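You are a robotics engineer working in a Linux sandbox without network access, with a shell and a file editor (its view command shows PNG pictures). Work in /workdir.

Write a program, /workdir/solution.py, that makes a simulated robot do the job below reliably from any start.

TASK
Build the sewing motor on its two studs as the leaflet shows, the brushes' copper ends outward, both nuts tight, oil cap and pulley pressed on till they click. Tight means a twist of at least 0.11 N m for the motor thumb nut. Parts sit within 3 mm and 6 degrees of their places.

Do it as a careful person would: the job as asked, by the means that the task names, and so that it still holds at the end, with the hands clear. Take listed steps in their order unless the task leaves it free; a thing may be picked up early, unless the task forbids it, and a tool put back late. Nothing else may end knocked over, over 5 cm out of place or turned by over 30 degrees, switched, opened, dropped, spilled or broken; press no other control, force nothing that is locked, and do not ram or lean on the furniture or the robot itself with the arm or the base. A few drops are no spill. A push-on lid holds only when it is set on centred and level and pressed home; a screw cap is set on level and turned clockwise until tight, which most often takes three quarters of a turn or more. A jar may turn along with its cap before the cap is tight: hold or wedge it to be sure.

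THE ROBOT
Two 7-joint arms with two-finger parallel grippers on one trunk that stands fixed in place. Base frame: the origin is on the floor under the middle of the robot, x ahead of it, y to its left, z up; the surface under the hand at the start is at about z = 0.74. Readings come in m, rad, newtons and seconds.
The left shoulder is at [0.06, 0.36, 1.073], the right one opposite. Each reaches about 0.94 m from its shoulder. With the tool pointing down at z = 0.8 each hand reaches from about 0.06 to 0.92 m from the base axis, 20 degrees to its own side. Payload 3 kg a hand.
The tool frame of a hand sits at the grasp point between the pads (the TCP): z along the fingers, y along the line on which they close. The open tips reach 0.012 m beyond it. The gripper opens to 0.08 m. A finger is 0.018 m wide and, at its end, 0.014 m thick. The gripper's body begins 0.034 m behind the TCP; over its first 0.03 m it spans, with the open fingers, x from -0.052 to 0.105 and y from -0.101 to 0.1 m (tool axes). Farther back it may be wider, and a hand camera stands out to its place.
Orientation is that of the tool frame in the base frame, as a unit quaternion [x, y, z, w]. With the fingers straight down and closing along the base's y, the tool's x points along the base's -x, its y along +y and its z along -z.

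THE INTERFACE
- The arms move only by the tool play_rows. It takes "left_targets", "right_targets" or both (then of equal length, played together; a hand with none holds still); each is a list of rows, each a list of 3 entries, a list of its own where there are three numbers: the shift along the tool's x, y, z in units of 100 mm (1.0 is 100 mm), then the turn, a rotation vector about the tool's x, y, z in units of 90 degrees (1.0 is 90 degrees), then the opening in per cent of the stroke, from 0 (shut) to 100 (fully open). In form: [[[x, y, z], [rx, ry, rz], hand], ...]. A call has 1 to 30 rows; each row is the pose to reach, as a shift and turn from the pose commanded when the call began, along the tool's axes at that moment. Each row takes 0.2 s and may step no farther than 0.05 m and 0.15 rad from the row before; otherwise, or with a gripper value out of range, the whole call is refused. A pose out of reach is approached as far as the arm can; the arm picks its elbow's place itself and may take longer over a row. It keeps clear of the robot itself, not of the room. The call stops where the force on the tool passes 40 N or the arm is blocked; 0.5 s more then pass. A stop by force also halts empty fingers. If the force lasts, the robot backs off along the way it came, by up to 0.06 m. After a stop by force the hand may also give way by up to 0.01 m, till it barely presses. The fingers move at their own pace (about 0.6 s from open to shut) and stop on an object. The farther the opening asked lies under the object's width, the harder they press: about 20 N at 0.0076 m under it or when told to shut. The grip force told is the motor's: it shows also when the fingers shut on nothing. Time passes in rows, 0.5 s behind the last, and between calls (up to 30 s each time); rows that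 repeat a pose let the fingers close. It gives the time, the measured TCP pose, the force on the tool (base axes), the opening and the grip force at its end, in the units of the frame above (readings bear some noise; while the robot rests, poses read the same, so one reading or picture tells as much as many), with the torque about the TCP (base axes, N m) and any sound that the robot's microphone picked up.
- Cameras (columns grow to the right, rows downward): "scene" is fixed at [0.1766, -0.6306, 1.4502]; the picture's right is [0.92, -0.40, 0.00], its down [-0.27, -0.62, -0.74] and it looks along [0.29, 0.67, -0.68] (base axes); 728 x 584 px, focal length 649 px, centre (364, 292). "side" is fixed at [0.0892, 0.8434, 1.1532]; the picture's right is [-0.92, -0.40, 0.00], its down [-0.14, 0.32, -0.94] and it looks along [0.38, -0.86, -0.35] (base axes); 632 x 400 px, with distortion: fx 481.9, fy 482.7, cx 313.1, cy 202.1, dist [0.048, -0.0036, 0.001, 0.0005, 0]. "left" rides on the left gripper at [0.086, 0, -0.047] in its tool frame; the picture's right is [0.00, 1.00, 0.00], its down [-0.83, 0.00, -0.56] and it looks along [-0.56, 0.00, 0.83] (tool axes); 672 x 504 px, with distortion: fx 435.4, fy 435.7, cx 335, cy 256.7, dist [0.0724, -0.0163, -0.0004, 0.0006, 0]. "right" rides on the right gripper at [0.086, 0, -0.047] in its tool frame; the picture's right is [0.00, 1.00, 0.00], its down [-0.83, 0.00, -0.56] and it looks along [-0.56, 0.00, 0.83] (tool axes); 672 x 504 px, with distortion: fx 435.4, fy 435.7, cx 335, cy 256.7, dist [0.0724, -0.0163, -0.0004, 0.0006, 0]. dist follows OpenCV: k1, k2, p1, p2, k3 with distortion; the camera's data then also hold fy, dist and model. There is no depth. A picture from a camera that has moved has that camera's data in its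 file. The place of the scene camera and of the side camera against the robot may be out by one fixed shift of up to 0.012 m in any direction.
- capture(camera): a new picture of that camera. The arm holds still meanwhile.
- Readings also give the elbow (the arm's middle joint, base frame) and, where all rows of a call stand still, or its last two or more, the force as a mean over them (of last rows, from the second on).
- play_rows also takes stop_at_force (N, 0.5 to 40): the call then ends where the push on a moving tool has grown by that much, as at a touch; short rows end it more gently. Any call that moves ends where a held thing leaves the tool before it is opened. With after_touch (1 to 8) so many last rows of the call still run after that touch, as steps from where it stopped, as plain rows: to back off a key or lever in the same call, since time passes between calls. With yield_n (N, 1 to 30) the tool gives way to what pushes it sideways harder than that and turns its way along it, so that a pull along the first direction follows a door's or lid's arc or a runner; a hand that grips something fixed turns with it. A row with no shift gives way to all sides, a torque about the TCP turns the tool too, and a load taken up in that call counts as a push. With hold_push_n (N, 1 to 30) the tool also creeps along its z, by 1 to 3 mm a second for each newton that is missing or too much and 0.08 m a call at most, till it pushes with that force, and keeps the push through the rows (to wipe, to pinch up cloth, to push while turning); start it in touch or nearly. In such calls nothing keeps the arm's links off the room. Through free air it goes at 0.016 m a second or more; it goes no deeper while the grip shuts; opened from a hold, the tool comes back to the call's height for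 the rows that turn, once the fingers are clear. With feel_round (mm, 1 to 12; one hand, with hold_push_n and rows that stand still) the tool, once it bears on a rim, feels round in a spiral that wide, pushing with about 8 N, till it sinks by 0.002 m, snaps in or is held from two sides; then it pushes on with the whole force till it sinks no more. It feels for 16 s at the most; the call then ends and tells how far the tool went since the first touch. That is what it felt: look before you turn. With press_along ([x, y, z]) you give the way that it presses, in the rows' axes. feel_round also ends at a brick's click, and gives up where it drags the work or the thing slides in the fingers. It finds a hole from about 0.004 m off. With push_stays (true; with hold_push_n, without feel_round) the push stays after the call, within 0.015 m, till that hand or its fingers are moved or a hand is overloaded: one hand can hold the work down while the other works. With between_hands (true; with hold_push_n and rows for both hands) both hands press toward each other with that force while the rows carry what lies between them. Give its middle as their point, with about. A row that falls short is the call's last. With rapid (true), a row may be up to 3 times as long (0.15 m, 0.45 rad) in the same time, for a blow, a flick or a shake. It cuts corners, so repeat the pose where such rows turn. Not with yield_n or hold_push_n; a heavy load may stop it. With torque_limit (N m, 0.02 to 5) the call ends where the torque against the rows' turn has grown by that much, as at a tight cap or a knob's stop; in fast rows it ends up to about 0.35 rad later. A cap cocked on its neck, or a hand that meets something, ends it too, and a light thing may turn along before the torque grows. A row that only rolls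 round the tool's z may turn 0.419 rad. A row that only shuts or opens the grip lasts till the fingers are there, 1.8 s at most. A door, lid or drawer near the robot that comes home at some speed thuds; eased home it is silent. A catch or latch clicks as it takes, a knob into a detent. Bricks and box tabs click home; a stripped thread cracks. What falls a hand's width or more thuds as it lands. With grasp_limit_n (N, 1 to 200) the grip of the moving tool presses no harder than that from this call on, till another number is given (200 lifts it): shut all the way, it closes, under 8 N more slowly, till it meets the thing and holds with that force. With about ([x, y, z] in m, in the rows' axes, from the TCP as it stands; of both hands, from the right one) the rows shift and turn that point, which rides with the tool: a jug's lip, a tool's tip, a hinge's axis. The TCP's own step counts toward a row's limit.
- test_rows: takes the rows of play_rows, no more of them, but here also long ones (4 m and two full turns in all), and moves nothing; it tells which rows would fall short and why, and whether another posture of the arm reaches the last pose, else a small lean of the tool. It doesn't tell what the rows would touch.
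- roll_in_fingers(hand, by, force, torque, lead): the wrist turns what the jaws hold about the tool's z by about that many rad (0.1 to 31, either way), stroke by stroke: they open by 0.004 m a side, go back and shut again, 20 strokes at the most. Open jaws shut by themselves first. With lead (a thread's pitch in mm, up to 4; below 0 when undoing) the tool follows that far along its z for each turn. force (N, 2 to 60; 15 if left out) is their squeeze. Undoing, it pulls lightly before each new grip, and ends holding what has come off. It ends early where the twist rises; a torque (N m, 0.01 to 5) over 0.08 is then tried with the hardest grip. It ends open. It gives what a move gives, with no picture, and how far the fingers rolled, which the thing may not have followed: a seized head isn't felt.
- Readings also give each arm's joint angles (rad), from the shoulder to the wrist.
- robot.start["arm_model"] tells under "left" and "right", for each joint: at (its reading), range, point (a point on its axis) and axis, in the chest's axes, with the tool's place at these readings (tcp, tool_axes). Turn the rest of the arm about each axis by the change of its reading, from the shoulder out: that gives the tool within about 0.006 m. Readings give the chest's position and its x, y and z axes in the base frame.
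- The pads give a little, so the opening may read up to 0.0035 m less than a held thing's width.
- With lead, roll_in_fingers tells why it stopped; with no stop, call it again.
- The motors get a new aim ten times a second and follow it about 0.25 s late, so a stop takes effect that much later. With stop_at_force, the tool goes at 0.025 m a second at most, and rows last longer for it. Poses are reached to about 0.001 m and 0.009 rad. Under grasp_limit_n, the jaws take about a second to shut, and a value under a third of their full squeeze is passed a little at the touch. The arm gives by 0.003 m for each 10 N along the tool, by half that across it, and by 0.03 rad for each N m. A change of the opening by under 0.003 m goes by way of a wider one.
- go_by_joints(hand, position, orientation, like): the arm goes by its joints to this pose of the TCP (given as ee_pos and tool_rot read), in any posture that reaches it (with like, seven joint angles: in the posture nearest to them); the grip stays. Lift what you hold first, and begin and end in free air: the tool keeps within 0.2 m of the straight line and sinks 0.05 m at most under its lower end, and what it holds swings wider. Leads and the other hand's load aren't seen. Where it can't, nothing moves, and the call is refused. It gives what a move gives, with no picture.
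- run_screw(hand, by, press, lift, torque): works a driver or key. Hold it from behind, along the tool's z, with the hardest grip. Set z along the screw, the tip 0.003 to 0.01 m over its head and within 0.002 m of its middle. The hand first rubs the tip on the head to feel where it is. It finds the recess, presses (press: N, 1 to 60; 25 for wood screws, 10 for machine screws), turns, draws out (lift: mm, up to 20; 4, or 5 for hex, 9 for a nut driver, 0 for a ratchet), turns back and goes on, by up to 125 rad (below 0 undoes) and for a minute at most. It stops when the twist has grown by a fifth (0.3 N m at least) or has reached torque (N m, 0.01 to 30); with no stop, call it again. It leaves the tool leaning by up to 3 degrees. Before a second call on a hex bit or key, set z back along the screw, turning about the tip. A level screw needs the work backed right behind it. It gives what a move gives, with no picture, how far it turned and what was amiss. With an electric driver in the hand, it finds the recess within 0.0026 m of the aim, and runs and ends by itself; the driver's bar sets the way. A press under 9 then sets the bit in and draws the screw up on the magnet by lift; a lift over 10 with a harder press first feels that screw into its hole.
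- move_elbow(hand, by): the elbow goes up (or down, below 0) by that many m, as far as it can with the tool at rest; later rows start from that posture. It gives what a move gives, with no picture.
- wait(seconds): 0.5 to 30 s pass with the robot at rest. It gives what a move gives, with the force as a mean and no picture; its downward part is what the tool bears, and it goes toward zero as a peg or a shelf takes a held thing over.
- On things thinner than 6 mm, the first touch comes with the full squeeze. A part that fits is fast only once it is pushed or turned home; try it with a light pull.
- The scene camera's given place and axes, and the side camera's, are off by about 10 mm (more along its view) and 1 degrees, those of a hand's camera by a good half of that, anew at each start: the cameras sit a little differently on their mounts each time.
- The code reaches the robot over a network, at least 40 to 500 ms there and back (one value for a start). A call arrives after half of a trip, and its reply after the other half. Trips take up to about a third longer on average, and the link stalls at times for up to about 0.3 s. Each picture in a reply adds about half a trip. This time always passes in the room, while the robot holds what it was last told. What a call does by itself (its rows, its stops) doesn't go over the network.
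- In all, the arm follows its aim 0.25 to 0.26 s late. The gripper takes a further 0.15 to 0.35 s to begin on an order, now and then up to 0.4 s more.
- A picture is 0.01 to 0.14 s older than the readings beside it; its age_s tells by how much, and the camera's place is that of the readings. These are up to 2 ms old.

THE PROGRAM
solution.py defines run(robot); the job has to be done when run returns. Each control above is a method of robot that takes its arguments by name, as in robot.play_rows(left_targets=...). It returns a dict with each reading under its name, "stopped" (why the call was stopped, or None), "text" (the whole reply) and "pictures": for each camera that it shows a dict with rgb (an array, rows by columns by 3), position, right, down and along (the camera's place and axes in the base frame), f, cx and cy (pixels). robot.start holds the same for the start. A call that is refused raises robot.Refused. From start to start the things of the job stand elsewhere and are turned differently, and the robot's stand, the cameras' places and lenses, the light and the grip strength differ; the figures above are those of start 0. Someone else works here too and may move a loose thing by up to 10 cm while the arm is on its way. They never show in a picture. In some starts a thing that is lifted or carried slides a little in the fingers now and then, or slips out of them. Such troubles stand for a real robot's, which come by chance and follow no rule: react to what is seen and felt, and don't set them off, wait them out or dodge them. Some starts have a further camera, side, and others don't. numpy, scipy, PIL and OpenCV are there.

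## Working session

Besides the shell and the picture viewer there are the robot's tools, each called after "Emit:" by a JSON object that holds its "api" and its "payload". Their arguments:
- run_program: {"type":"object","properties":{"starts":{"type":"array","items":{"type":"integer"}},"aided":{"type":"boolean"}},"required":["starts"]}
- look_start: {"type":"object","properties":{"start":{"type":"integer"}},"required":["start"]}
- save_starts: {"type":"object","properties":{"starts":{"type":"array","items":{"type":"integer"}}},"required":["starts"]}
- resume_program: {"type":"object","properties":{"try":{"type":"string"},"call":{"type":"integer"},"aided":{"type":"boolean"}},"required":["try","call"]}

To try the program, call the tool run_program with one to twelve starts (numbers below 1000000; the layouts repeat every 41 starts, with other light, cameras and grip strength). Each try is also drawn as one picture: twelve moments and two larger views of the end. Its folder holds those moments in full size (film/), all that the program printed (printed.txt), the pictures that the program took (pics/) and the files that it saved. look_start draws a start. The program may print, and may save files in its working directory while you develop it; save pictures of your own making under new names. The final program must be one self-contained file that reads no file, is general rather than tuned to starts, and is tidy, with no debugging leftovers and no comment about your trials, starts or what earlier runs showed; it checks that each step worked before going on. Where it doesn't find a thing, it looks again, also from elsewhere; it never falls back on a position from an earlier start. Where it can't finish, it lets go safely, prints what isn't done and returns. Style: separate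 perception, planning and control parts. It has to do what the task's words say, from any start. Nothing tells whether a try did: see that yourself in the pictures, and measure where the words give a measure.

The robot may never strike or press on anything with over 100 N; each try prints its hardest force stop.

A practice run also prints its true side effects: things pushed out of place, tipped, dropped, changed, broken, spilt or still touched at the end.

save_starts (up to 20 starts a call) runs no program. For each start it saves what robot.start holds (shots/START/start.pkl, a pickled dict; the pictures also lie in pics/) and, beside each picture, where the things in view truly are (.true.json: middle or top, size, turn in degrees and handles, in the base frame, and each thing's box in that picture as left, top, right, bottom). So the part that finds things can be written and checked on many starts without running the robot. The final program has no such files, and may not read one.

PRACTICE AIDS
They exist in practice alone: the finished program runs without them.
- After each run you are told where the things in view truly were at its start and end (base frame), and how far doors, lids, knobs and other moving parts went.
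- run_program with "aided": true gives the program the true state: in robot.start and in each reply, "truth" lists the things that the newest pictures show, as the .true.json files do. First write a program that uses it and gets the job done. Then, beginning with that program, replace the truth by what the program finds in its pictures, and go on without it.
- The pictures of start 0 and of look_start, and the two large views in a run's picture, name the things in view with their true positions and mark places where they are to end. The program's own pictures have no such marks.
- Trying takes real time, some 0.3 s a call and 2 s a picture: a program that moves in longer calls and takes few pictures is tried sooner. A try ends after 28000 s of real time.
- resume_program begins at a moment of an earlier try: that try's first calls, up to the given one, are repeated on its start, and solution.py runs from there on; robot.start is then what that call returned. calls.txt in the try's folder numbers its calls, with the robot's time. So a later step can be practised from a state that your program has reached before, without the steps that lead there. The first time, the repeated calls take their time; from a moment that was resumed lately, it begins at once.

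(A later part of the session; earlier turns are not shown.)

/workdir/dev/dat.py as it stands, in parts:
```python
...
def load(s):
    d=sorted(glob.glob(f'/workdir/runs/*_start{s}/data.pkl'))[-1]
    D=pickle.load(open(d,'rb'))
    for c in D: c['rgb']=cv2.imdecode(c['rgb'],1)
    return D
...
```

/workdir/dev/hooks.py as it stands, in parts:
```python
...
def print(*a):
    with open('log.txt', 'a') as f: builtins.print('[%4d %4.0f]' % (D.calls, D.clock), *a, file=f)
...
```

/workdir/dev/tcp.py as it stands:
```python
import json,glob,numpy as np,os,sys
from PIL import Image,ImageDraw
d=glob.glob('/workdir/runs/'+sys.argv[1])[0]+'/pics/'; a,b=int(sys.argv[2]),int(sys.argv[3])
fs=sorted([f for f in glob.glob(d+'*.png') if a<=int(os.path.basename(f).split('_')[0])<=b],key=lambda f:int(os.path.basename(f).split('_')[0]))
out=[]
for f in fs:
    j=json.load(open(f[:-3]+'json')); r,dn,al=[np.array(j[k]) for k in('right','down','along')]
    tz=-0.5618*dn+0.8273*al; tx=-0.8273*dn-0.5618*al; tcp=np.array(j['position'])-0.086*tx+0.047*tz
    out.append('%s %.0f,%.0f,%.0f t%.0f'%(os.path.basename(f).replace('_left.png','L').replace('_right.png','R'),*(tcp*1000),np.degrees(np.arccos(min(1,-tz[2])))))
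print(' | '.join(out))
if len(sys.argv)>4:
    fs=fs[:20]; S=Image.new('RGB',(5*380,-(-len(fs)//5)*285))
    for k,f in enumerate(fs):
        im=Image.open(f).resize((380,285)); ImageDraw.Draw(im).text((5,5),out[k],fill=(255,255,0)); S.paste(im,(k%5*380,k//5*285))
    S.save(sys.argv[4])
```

View /tmp/ends.png

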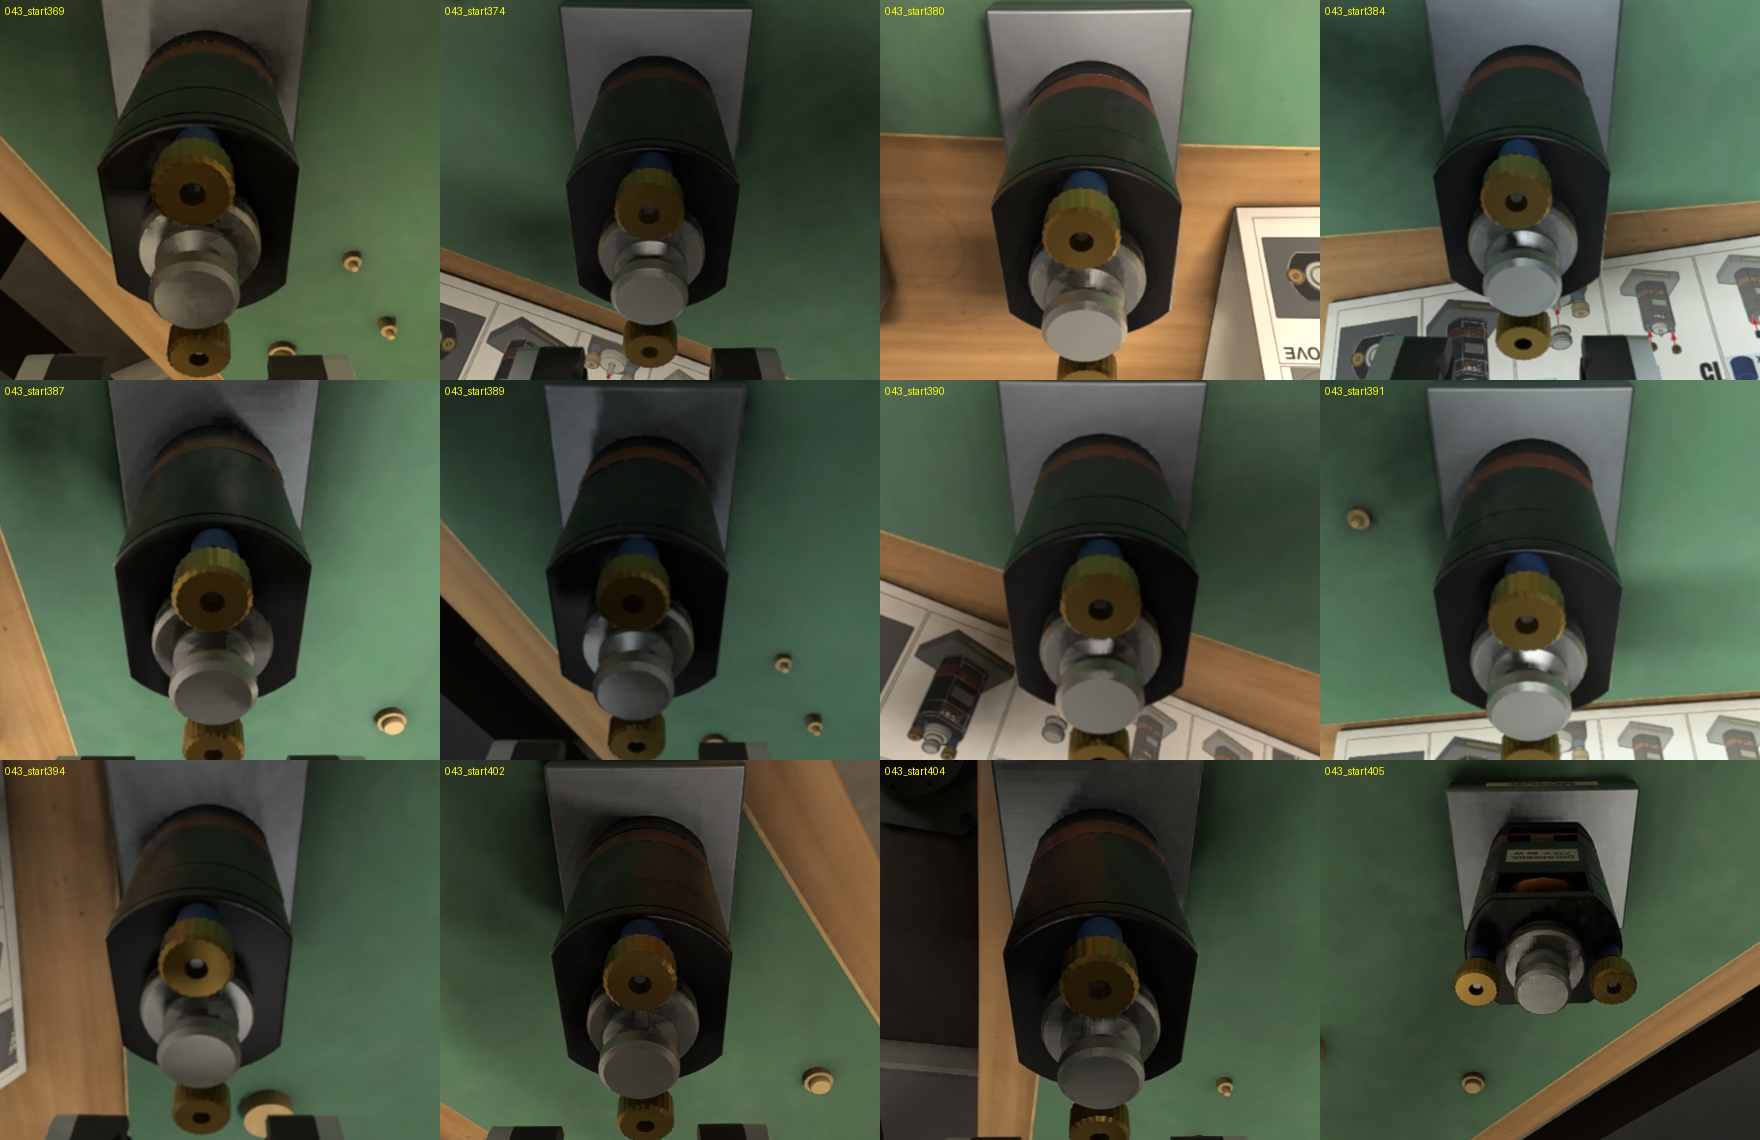

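```bash
cd /workdir; cat > dev/ct.py <<'E'
import sys,glob,os,json,numpy as np
d=glob.glob('/workdir/runs/'+sys.argv[1])[0]; a,b=int(sys.argv[2]),int(sys.argv[3])
fs=sorted([f for f in glob.glob(d+'/pics/*.json') if not os.path.basename(f).startswith('000')],key=lambda f:int(os.path.basename(f).split('_')[0]))
k=0;n=0;t0=0;out=''
for l in open(d+'/calls.txt'):
    c,t,_,name=l.split()[:4]; t=float(t)
    if name=='capture':
        f=fs[k];k+=1;n=int(os.path.basename(f).split('_')[0]); j=json.load(open(f)); r,dn,al=[np.array(j[q]) for q in('right','down','along')]
        tz=-0.5618*dn+0.8273*al; tx=-0.8273*dn-0.5618*al; tcp=np.array(j['position'])-0.086*tx+0.047*tz
        if a<=n<=b: out+='\n[%d%s c%s %.0fs %.0f,%.0f,%.0f t%.0f h%.0f] '%(n,'L' if 'left' in f else 'R',c,t,*(tcp*1000),np.degrees(np.arccos(min(1,-tz[2]))),np.degrees(np.arctan2(tx[1],tx[0])))
    elif a<=n<=b and name!='wait': out+='%s%.1f '%(name[0],t-t0)
    t0=t
print(out)
E
python dev/ct.py 043_start394 695 930; python dev/ct.py 042_start360 815 931;  python dev/ct.py 043_start390 170 262; python dev/tcp.py 043_start390 185 245 /tmp/s1.png >/dev/null; python dev/tcp.py 043_start394 695 820 /tmp/s2.png > /dev/null; python -c "
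from PIL import Image
a,b=Image.open('/tmp/s1.png'),Image.open('/tmp/s2.png');S=Image.new('RGB',(a.width,a.height+b.height));S.paste(a,(0,0));S.paste(b,(0,a.height));S.save('/tmp/s.png')"; cat src/f_kin.py
```

```text
[695R c644 788s 635,63,943 t1 h-93] p0.9 p1.8 
[699R c648 792s 635,63,918 t0 h-93] p1.1 
[702R c651 794s 634,64,918 t0 h-93] p1.1 
[705R c654 797s 634,63,918 t0 h-93] p1.2 
[708R c657 799s 635,63,918 t0 h-93] p1.2 
[711R c660 801s 635,63,918 t0 h-93] p1.7 p1.6 
[715R c664 806s 635,64,909 t0 h-93] p3.3 p2.5 p4.4 p3.0 p4.4 p3.4 p4.2 p3.4 p4.7 p3.3 p4.3 p3.5 p3.7 p3.4 p4.2 p3.8 p4.0 p3.7 p3.8 p1.8 p3.3 p6.6 p4.2 p6.6 p4.2 p5.3 p4.3 p6.1 p2.0 p1.0 p1.8 p1.2 
[752R c698 926s 636,61,943 t0 h-93] p0.8 g3.0 p1.4 
[757R c703 932s 624,62,989 t1 h177] g5.5 
[760R c706 939s 641,69,989 t1 h0] p2.0 g2.9 
[764R c710 945s 631,68,944 t0 h-90] p1.0 p2.2 p1.1 
[769R c715 951s 631,68,905 t0 h-90] p3.3 p2.6 p4.0 p2.6 p3.8 p2.5 p4.0 p2.6 p4.6 p2.6 p4.2 p3.0 p4.6 p3.0 p4.4 p3.5 p4.0 p3.4 p4.3 p3.9 p4.0 p3.4 p4.2 p3.8 p3.7 p3.4 p4.2 p2.8 p3.6 p1.5 p3.6 p5.8 p4.2 p3.4 p3.2 p2.6 p1.3 p1.9 p1.4 p1.1 g2.8 p1.6 
[816R c759 1090s 620,67,989 t1 h-179] p1.7 g1.8 
[820R c763 1095s 657,-290,820 t0 h150] g1.8 p1.6 
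[824R c767 1100s 647,-290,846 t4 h180] g4.0 
[827R c770 1105s 662,-299,846 t4 h-60] p1.3 g5.9 p1.4 
[832R c775 1115s 663,-282,847 t4 h60] g4.1 p1.4 
[836R c779 1121s 656,-335,986 t34 h90] g1.9 
[840R c782 1124s 652,-197,847 t4 h150] p1.2 g5.1 p1.4 
[845R c787 1133s 670,-206,848 t4 h-30] p1.8 g1.0 
[849R c791 1137s 660,-202,821 t0 h-30] p0.8 p2.2 p1.2 
[855R c797 1144s 660,-202,771 t1 h-30] p1.3 p1.1 g2.6 
[860R c802 1150s 628,20,943 t0 h-86] p1.0 p1.6 
[864R c806 1154s 629,21,920 t0 h-86] p1.7 p1.4 
[868R c810 1158s 629,21,910 t0 h-87] p3.1 p2.6 p3.5 p2.6 p3.6 p2.6 p4.0 p2.5 p3.6 p2.6 p3.6 p2.6 p3.7 p2.6 p4.2 p2.6 p3.0 p2.5 p3.6 p2.6 p3.4 p2.5 p3.8 p2.6 p3.4 p2.6 p3.8 p2.6 p3.5 p2.6 p3.6 p2.6 p3.4 p2.6 p3.4 p2.6 p4.0 p2.6 p4.0 p2.5 p4.0 p2.6 p4.0 p2.7 p3.8 p1.3 p3.1 p5.0 p3.6 p1.0 p3.1 p1.0 p1.1 p2.0 p1.2 p1.2 
[929R c868 1323s 630,21,943 t0 h-87] p0.8 g3.3 p1.6 

[815R c759 1078s 579,61,943 t0 h-171] p1.3 p1.7 
[819R c763 1082s 578,62,918 t0 h-171] p1.4 
[822R c766 1085s 578,62,918 t0 h-171] p1.9 p1.8 
[826R c770 1091s 579,62,909 t0 h-171] p3.5 p2.7 p4.2 p2.8 p4.4 p2.8 p4.6 p2.7 p3.8 p2.8 p4.0 p3.2 p3.8 p3.1 p4.2 p3.6 p4.4 p3.6 p4.2 p3.6 p4.6 p3.6 p4.6 p3.6 p4.2 p4.0 p4.4 p3.6 p4.3 p2.7 p4.3 p2.4 p3.7 p3.6 p3.9 p2.9 p3.6 p2.8 p3.8 p2.3 p3.8 p1.8 p2.3 p1.3 g2.8 p1.8 
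[877R c818 1251s 576,73,988 t1 h100] g4.4 
[880R c821 1257s 540,27,1001 t9 h-110] g4.0 
[883R c824 1262s 602,56,989 t1 h-69] p1.8 g3.0 
[887R c828 1269s 598,66,943 t0 h22] p1.2 p2.4 p1.5 
[892R c833 1275s 598,66,904 t0 h22] p3.7 p2.8 p4.1 p2.8 p3.3 p2.8 p3.8 p2.7 p4.5 p2.7 p3.4 p2.8 p3.8 p2.7 p4.4 p2.8 p4.0 p2.8 p3.5 p3.5 p3.5 p1.5 p3.3 p1.9 p3.2 p2.0 p3.7 p1.1 p1.6 p2.2 p1.2 p1.4 p1.2 g6.9 p1.5 
[931R c870 1380s 594,76,988 t1 h112] p3.0 g2.7 p1.9 p0.9 

[171L c143 232s 514,118,810 t0 h7] p1.5 
[174L c146 235s 515,119,810 t0 h7] p1.5 
[177L c149 238s 514,119,809 t0 h7] p2.1 p1.6 
[181L c153 243s 514,120,855 t0 h7] p2.0 g3.2 p1.2 g2.7 g2.2 g1.7 p2.7 
[195R c162 260s 299,357,814 t0 h-76] p1.1 p2.4 p1.8 
[201R c168 268s 299,357,767 t0 h-76] p1.5 p2.1 g2.5 
[207R c173 276s 516,119,939 t0 h-173] g2.7 
[210R c176 280s 503,89,1002 t9 h-113] g2.6 
[213R c179 284s 510,102,940 t0 h-159] p1.4 p1.8 
[217R c183 289s 511,104,915 t0 h-159] p1.5 
[221R c186 292s 511,103,916 t0 h-159] p5.4 p1.4 p1.5 
[226R c191 302s 510,104,857 t0 h-159] p2.1 g3.7 g2.0 p1.8 
[233L c197 313s 419,462,842 t4 h30] g3.8 
[236L c200 318s 403,462,842 t4 h150] g4.3 
[239L c203 324s 305,453,837 t19 h30] g3.3 
[243L c206 329s 303,420,837 t19 h-35] p2.4 g3.0 
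[247L c210 336s 410,457,819 t0 h75] p1.2 p2.3 p1.2 p1.3 p1.4 
[256L c218 346s 410,456,770 t0 h74] p1.5 p1.3 g5.0 
[261L c223 355s 504,120,942 t0 h-159] p1.3 p5.8 


# ======================================================================================
# Planning: reach
# ======================================================================================

LEAST_SLACK = 0.06
ANY_HEADING = np.arange(4) * np.pi / 2


def grip_axes(heading, lean=0.0):
    """Tool axes with the fingers down and the camera towards heading; a lean raises the camera's side."""
    return turn(Z * heading) @ turn(Y * -lean) @ np.diag([1.0, -1.0, -1.0])


class Chain:
    """The joints of one arm."""

    def __init__(self, model, chest):
        self.home = np.array(model["at"])
        self.low, self.high = np.array(model["range"]).T
        self.axes = unit(model["axis"])
        self.pivots = np.array(model["point"]) + chest
        self.tool = frame(np.array(model["tcp"]) + chest, np.array(model["tool_axes"]).T)
        self.side = np.sign(self.pivots[0, 1])
        self.cross = np.array([np.cross(np.eye(3), a) for a in self.axes])

    def links(self, Q):
        """For postures Q (n x 7): how each link has moved from the home posture (n x 7 x 4 x 4)."""
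        a = (Q - self.home)[..., None, None]
        steps = np.zeros(Q.shape + (4, 4))
        steps[..., :3, :3] = np.eye(3) + np.sin(a) * self.cross + (1 - np.cos(a)) * (self.cross @ self.cross)
        steps[..., :3, 3] = self.pivots - (steps[..., :3, :3] @ self.pivots[..., None])[..., 0]
        steps[..., 3, 3] = 1
        for k in range(1, 7):
            steps[:, k] = steps[:, k - 1] @ steps[:, k]
        return steps

    def tools(self, Q):
        return self.links(Q)[:, 6] @ self.tool

    def solve(self, poses, Q, rounds=25, ease=0.0):
        """Postures near Q that put the tool at poses, and which of them do; ease steers clear of the limits."""
        Q = np.array(Q, float)
        for k in range(rounds + 1):
            L = self.links(Q)
            T = L[:, 6] @ self.tool
            miss = np.c_[poses[:, :3, 3] - T[:, :3, 3], turn_vector(poses[:, :3, :3] @ T[:, :3, :3].transpose(0, 2, 1))]
            if k == rounds or (not ease and np.abs(miss).max() < 1e-4):
                return Q, np.abs(miss).max(1) < 1e-3
            axes = (L[..., :3, :3] @ self.axes[..., None])[..., 0]
            pivots = (L[..., :3, :3] @ self.pivots[..., None])[..., 0] + L[..., :3, 3]
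            J = np.concatenate([np.cross(axes, T[:, None, :3, 3] - pivots), axes], -1)
            pull = np.zeros_like(Q)
            if ease and k < rounds - 4:
                pull = ease * (np.maximum(self.low + 0.6 - Q, 0) - np.maximum(Q - self.high + 0.6, 0))
                pull[:, 2] -= 0.05 * ease * Q[:, 2]
            Jt = J.transpose(0, 2, 1)
            wanted = miss[..., None] - Jt @ pull[..., None]
            step = pull + (J @ np.linalg.solve(Jt @ J + 3e-4 * np.eye(6), wanted))[..., 0]
            step /= np.maximum(1, np.abs(step).max(1, keepdims=True) / 0.45)
            Q = np.clip(Q + step, self.low, self.high)

    def slack(self, Q):
        """How far the postures stay from the joints' limits and from a straight elbow."""
        return np.minimum(np.minimum(Q - self.low, self.high - Q).min(-1), Q[..., 3] - 0.45)

    def seeds(self, pose):
        """Elbow-up postures from which to look for a pose."""
        way = pose[:3, 3] - 0.2 * pose[:3, 2] - self.pivots[0]
        bearing = -self.side * np.arctan2(way[1], way[0])
        spin = wrap(bearing + self.side * (yaw_of(pose) + np.pi) + 0.8) - 0.8
        spins = [spin] + [s for s in (spin - 2 * np.pi, spin + 2 * np.pi) if self.low[6] - 0.7 < s < self.high[6] + 0.7]
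        return np.clip([[bearing - swivel, 0.3, swivel, 2.0, 0, 0.8, s] for s in spins for swivel in (0, 0.9, -0.9)],
                       self.low, self.high)

    def balls(self, Q):
        """Balls that cover the forearm and the wrist: their centres (n x m x 3) and radii."""
        L = self.links(Q)
        elbow, wrist = ((L[:, k, :3, :3] @ self.pivots[k]) + L[:, k, :3, 3] for k in (3, 5))
        across = L[:, 5, :3, :3] @ self.axes[5]
        centres = [elbow, (2 * elbow + wrist) / 3, (elbow + 2 * wrist) / 3, wrist + 0.06 * across, wrist - 0.06 * across,
                   wrist, (L[:, 6] @ self.tool @ [0, 0, -0.2, 1])[:, :3]]
        return np.stack(centres, 1), np.array([0.09, 0.085, 0.1, 0.07, 0.07, 0.07, 0.07])

    def postures(self, poses, now):
        """For each pose, a posture with room in all joints and near the present one, and its cost (inf: none).

        Reaching far over to the other side, and close to the other arm, costs extra.
        """
        seeds = [self.seeds(T) for T in poses]
        owner = np.repeat(np.arange(len(poses)), [len(s) for s in seeds])
        Q, ok = self.solve(poses[owner], np.vstack(seeds), rounds=18, ease=0.6)
        slack = self.slack(Q)
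        cost = 6 * np.maximum(0.4 - slack, 0) + 0.3 * np.abs(Q[:, 2]) + 0.4 * np.abs(Q[:, 4]) + 0.12 * np.abs(Q - now).sum(1)
        flange = (poses[owner] @ [0, 0, -0.15, 1])[:, :2] * [1, -self.side]
        cost += 6 * np.maximum(flange[:, 1] - 0.17, 0) + 30 * np.maximum(0.28 - np.linalg.norm(flange - SHOULDERS[0], axis=1), 0)
        cost[~ok | (slack < LEAST_SLACK)] = np.inf
        best = [np.flatnonzero(owner == k)[cost[owner == k].argmin()] for k in range(len(poses))]
        return Q[best], cost[best]

    def follows(self, poses, Q):
        """Postures near Q for poses close by, and which of them have room in all joints, or at least as much as Q."""
        found, ok = self.solve(poses, np.broadcast_to(Q, (len(poses), 7)), rounds=12, ease=0.3)
        return found, ok & (self.slack(found) > min(LEAST_SLACK, self.slack(Q) - 0.002))
```

View /tmp/s.png

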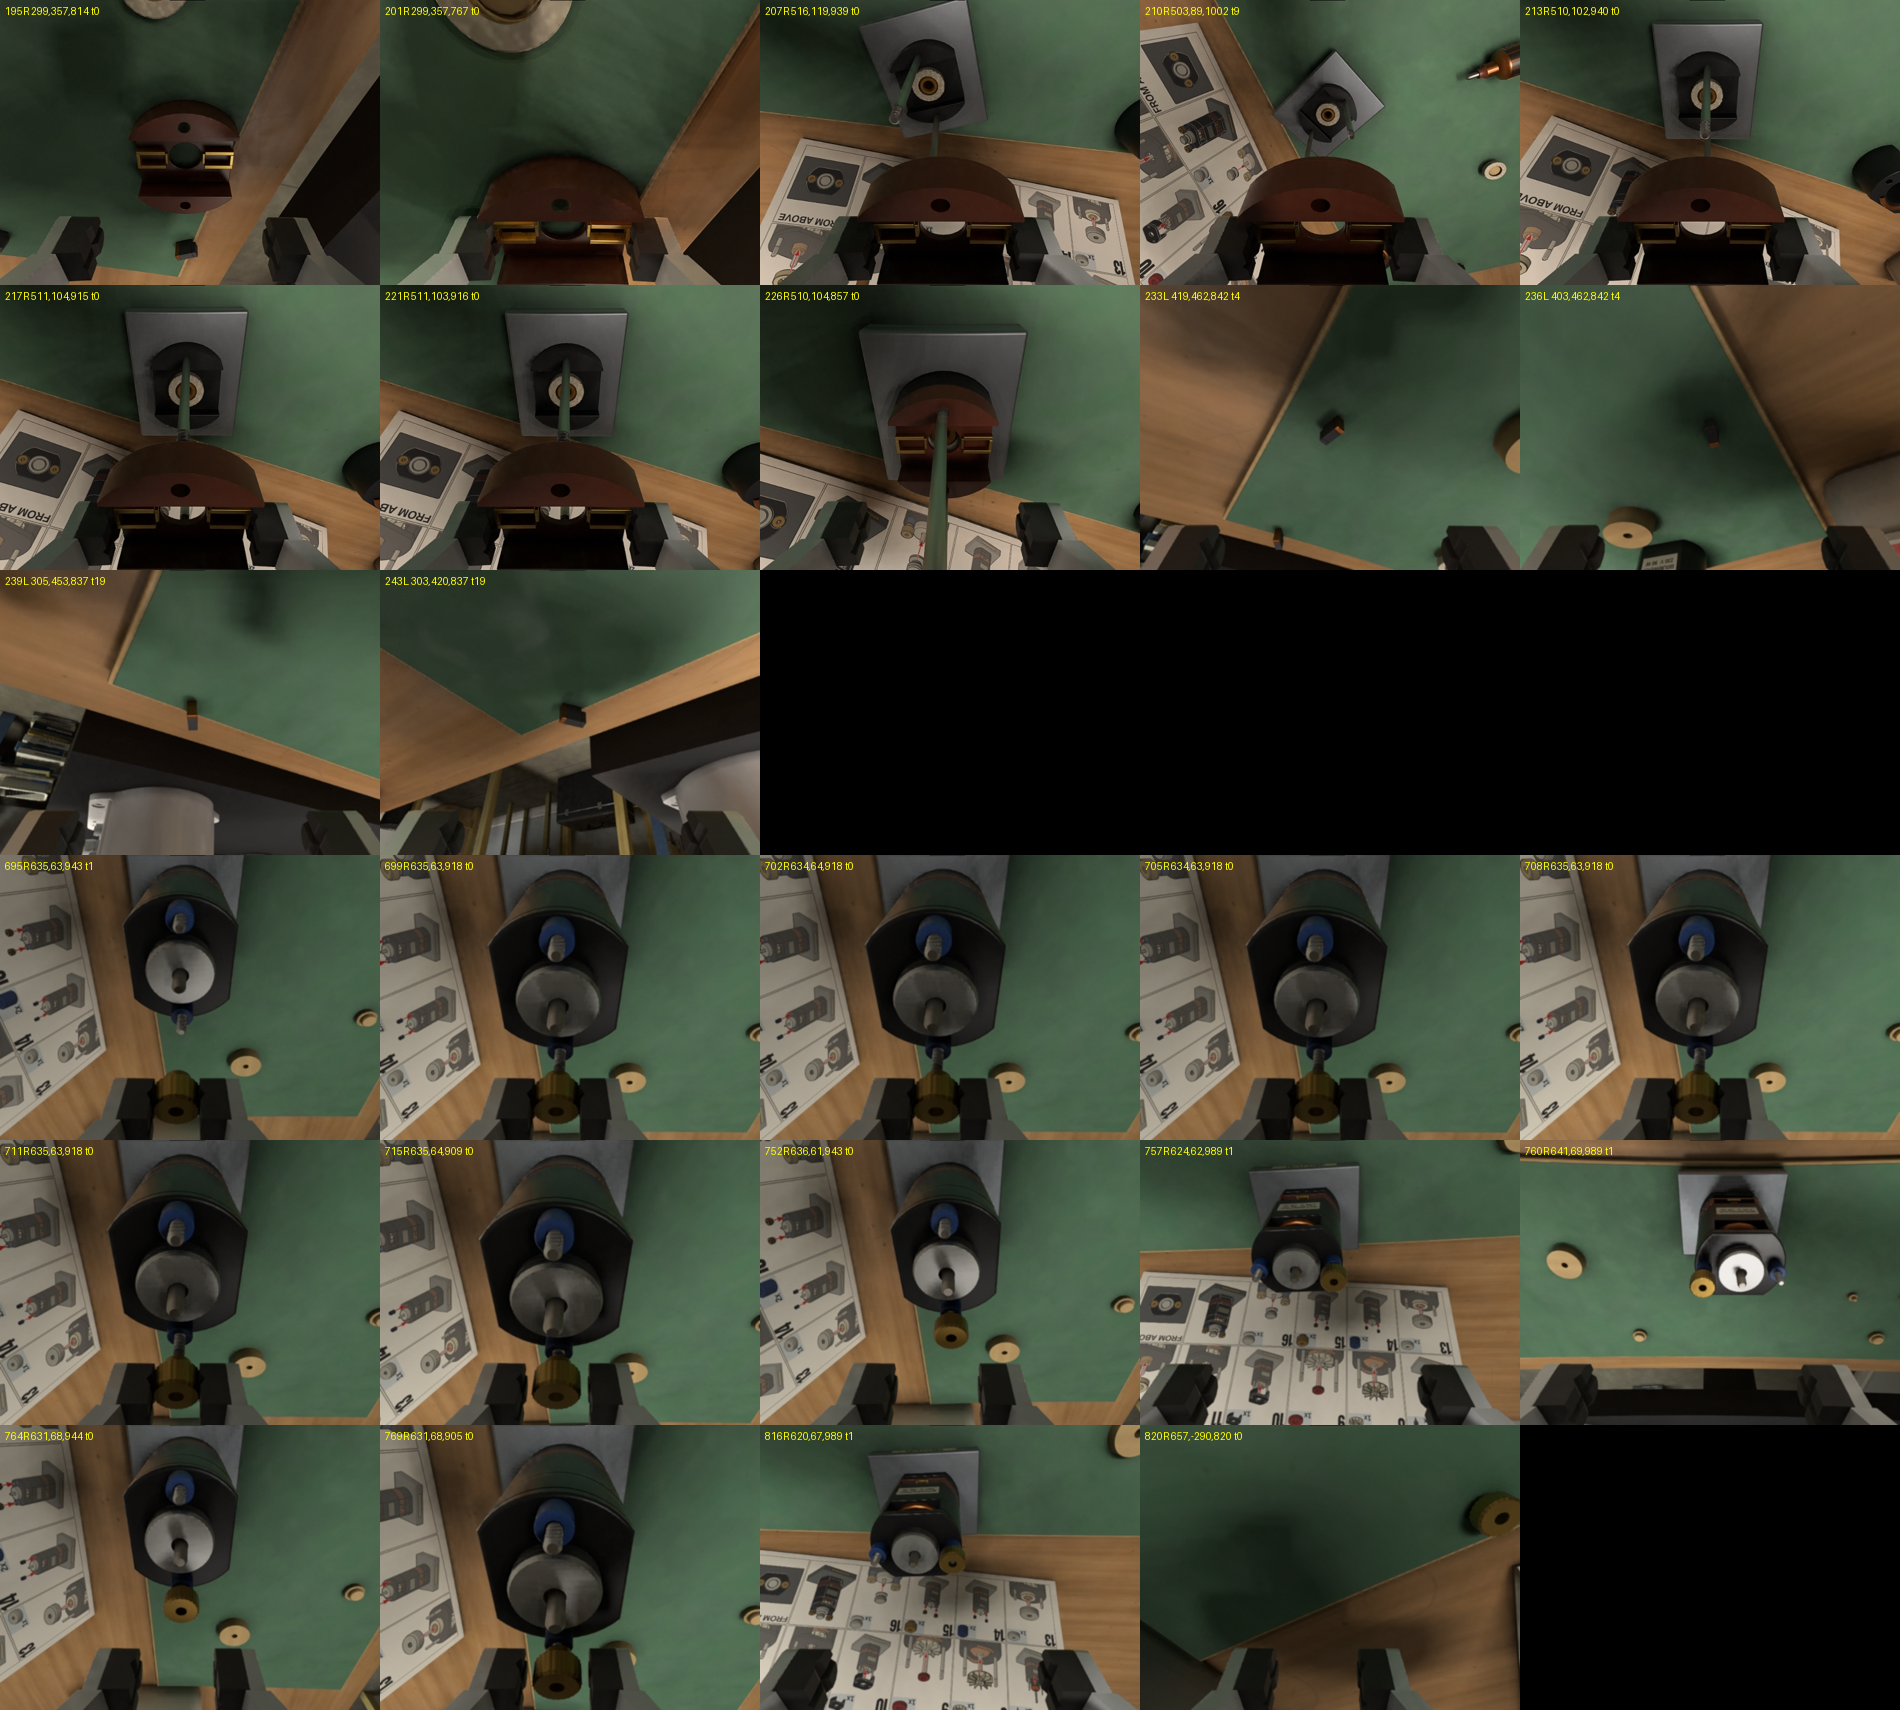

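```bash
cd /workdir; cmp solution.py dev/sol_043.py && echo same; wc -l solution.py; python dev/names.py solution.py; grep -n "open(\|pickle\|imwrite\|truth\|np.save\|np.load" solution.py | head; ls; ls runs 2>/dev/null | tail -15
```

```text
same
2988 solution.py
undefined []
unused ['run']
attrs set, never read set()
plan_shift unused {'down'}
edges unused {'eye'}
2092:def ways_into_the_open(room, motor, part):
2187:        return (plan_push(room, arms, part, ways_into_the_open(room, motor, part)[:8])
dev
pics
runs
shots
solution.py
src
start0
042_start362
042_start363
042_start366
043_start369
043_start374
043_start380
043_start384
043_start387
043_start389
043_start390
043_start391
043_start394
043_start402
043_start404
043_start405
```

```bash
cd /workdir; ls runs/043_start404; head -5 runs/043_start404/calls.txt; wc -l runs/043_start404/calls.txt; grep -n -i "stop\|force" runs/043_start404/calls.txt | grep -v "stop_at_force" | head -20; echo; cat runs/043_start404/printed.txt | tail -60
```

```text
calls.txt
film
film.png
pics
printed.txt
solution.py
1 1.3 s play_rows
2 2.4 s play_rows
3 3.9 s go_by_joints
4 4.7 s play_rows
5 5.7 s wait
826 runs/043_start404/calls.txt

The motor is built.
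```

```bash
cd /workdir; cat runs/043_start374/printed.txt | tail -60; wc -l src/*.py; cat dev/ct.py; cat dev/tcp.py
```

```text
the right arm didn't get there (out of reach)
brush plate: no clear way for the left arm
brush plate: the brush plate has slid in the fingers
second brush: the fingers didn't get round the carbon brush
armature: the armature slipped out
first nut: the fingers didn't get round the thumb nut
The motor is built.
    36 src/a_head.py
   256 src/b_geom.py
   229 src/c_kit.py
   227 src/d_view.py
   125 src/e1_calib.py
   313 src/e2_find.py
   194 src/e3_track.py
   105 src/f_kin.py
   142 src/g_room.py
   136 src/h_route.py
   437 src/i_grip.py
   163 src/k_arm.py
   225 src/m_bench.py
   400 src/n_job.py
  2988 total
import sys,glob,os,json,numpy as np
d=glob.glob('/workdir/runs/'+sys.argv[1])[0]; a,b=int(sys.argv[2]),int(sys.argv[3])
fs=sorted([f for f in glob.glob(d+'/pics/*.json') if not os.path.basename(f).startswith('000')],key=lambda f:int(os.path.basename(f).split('_')[0]))
k=0;n=0;t0=0;out=''
for l in open(d+'/calls.txt'):
    c,t,_,name=l.split()[:4]; t=float(t)
    if name=='capture':
        f=fs[k];k+=1;n=int(os.path.basename(f).split('_')[0]); j=json.load(open(f)); r,dn,al=[np.array(j[q]) for q in('right','down','along')]
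        tz=-0.5618*dn+0.8273*al; tx=-0.8273*dn-0.5618*al; tcp=np.array(j['position'])-0.086*tx+0.047*tz
        if a<=n<=b: out+='\n[%d%s c%s %.0fs %.0f,%.0f,%.0f t%.0f h%.0f] '%(n,'L' if 'left' in f else 'R',c,t,*(tcp*1000),np.degrees(np.arccos(min(1,-tz[2]))),np.degrees(np.arctan2(tx[1],tx[0])))
    elif a<=n<=b and name!='wait': out+='%s%.1f '%(name[0],t-t0)
    t0=t
print(out)
import json,glob,numpy as np,os,sys
from PIL import Image,ImageDraw
d=glob.glob('/workdir/runs/'+sys.argv[1])[0]+'/pics/'; a,b=int(sys.argv[2]),int(sys.argv[3])
fs=sorted([f for f in glob.glob(d+'*.png') if a<=int(os.path.basename(f).split('_')[0])<=b],key=lambda f:int(os.path.basename(f).split('_')[0]))
out=[]
for f in fs:
    j=json.load(open(f[:-3]+'json')); r,dn,al=[np.array(j[k]) for k in('right','down','along')]
    tz=-0.5618*dn+0.8273*al; tx=-0.8273*dn-0.5618*al; tcp=np.array(j['position'])-0.086*tx+0.047*tz
    out.append('%s %.0f,%.0f,%.0f t%.0f'%(os.path.basename(f).replace('_left.png','L').replace('_right.png','R'),*(tcp*1000),np.degrees(np.arccos(min(1,-tz[2])))))
print(' | '.join(out))
if len(sys.argv)>4:
    fs=fs[:20]; S=Image.new('RGB',(5*380,-(-len(fs)//5)*285))
    for k,f in enumerate(fs):
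        im=Image.open(f).resize((380,285)); ImageDraw.Draw(im).text((5,5),out[k],fill=(255,255,0)); S.paste(im,(k%5*380,k//5*285))
    S.save(sys.argv[4])
```

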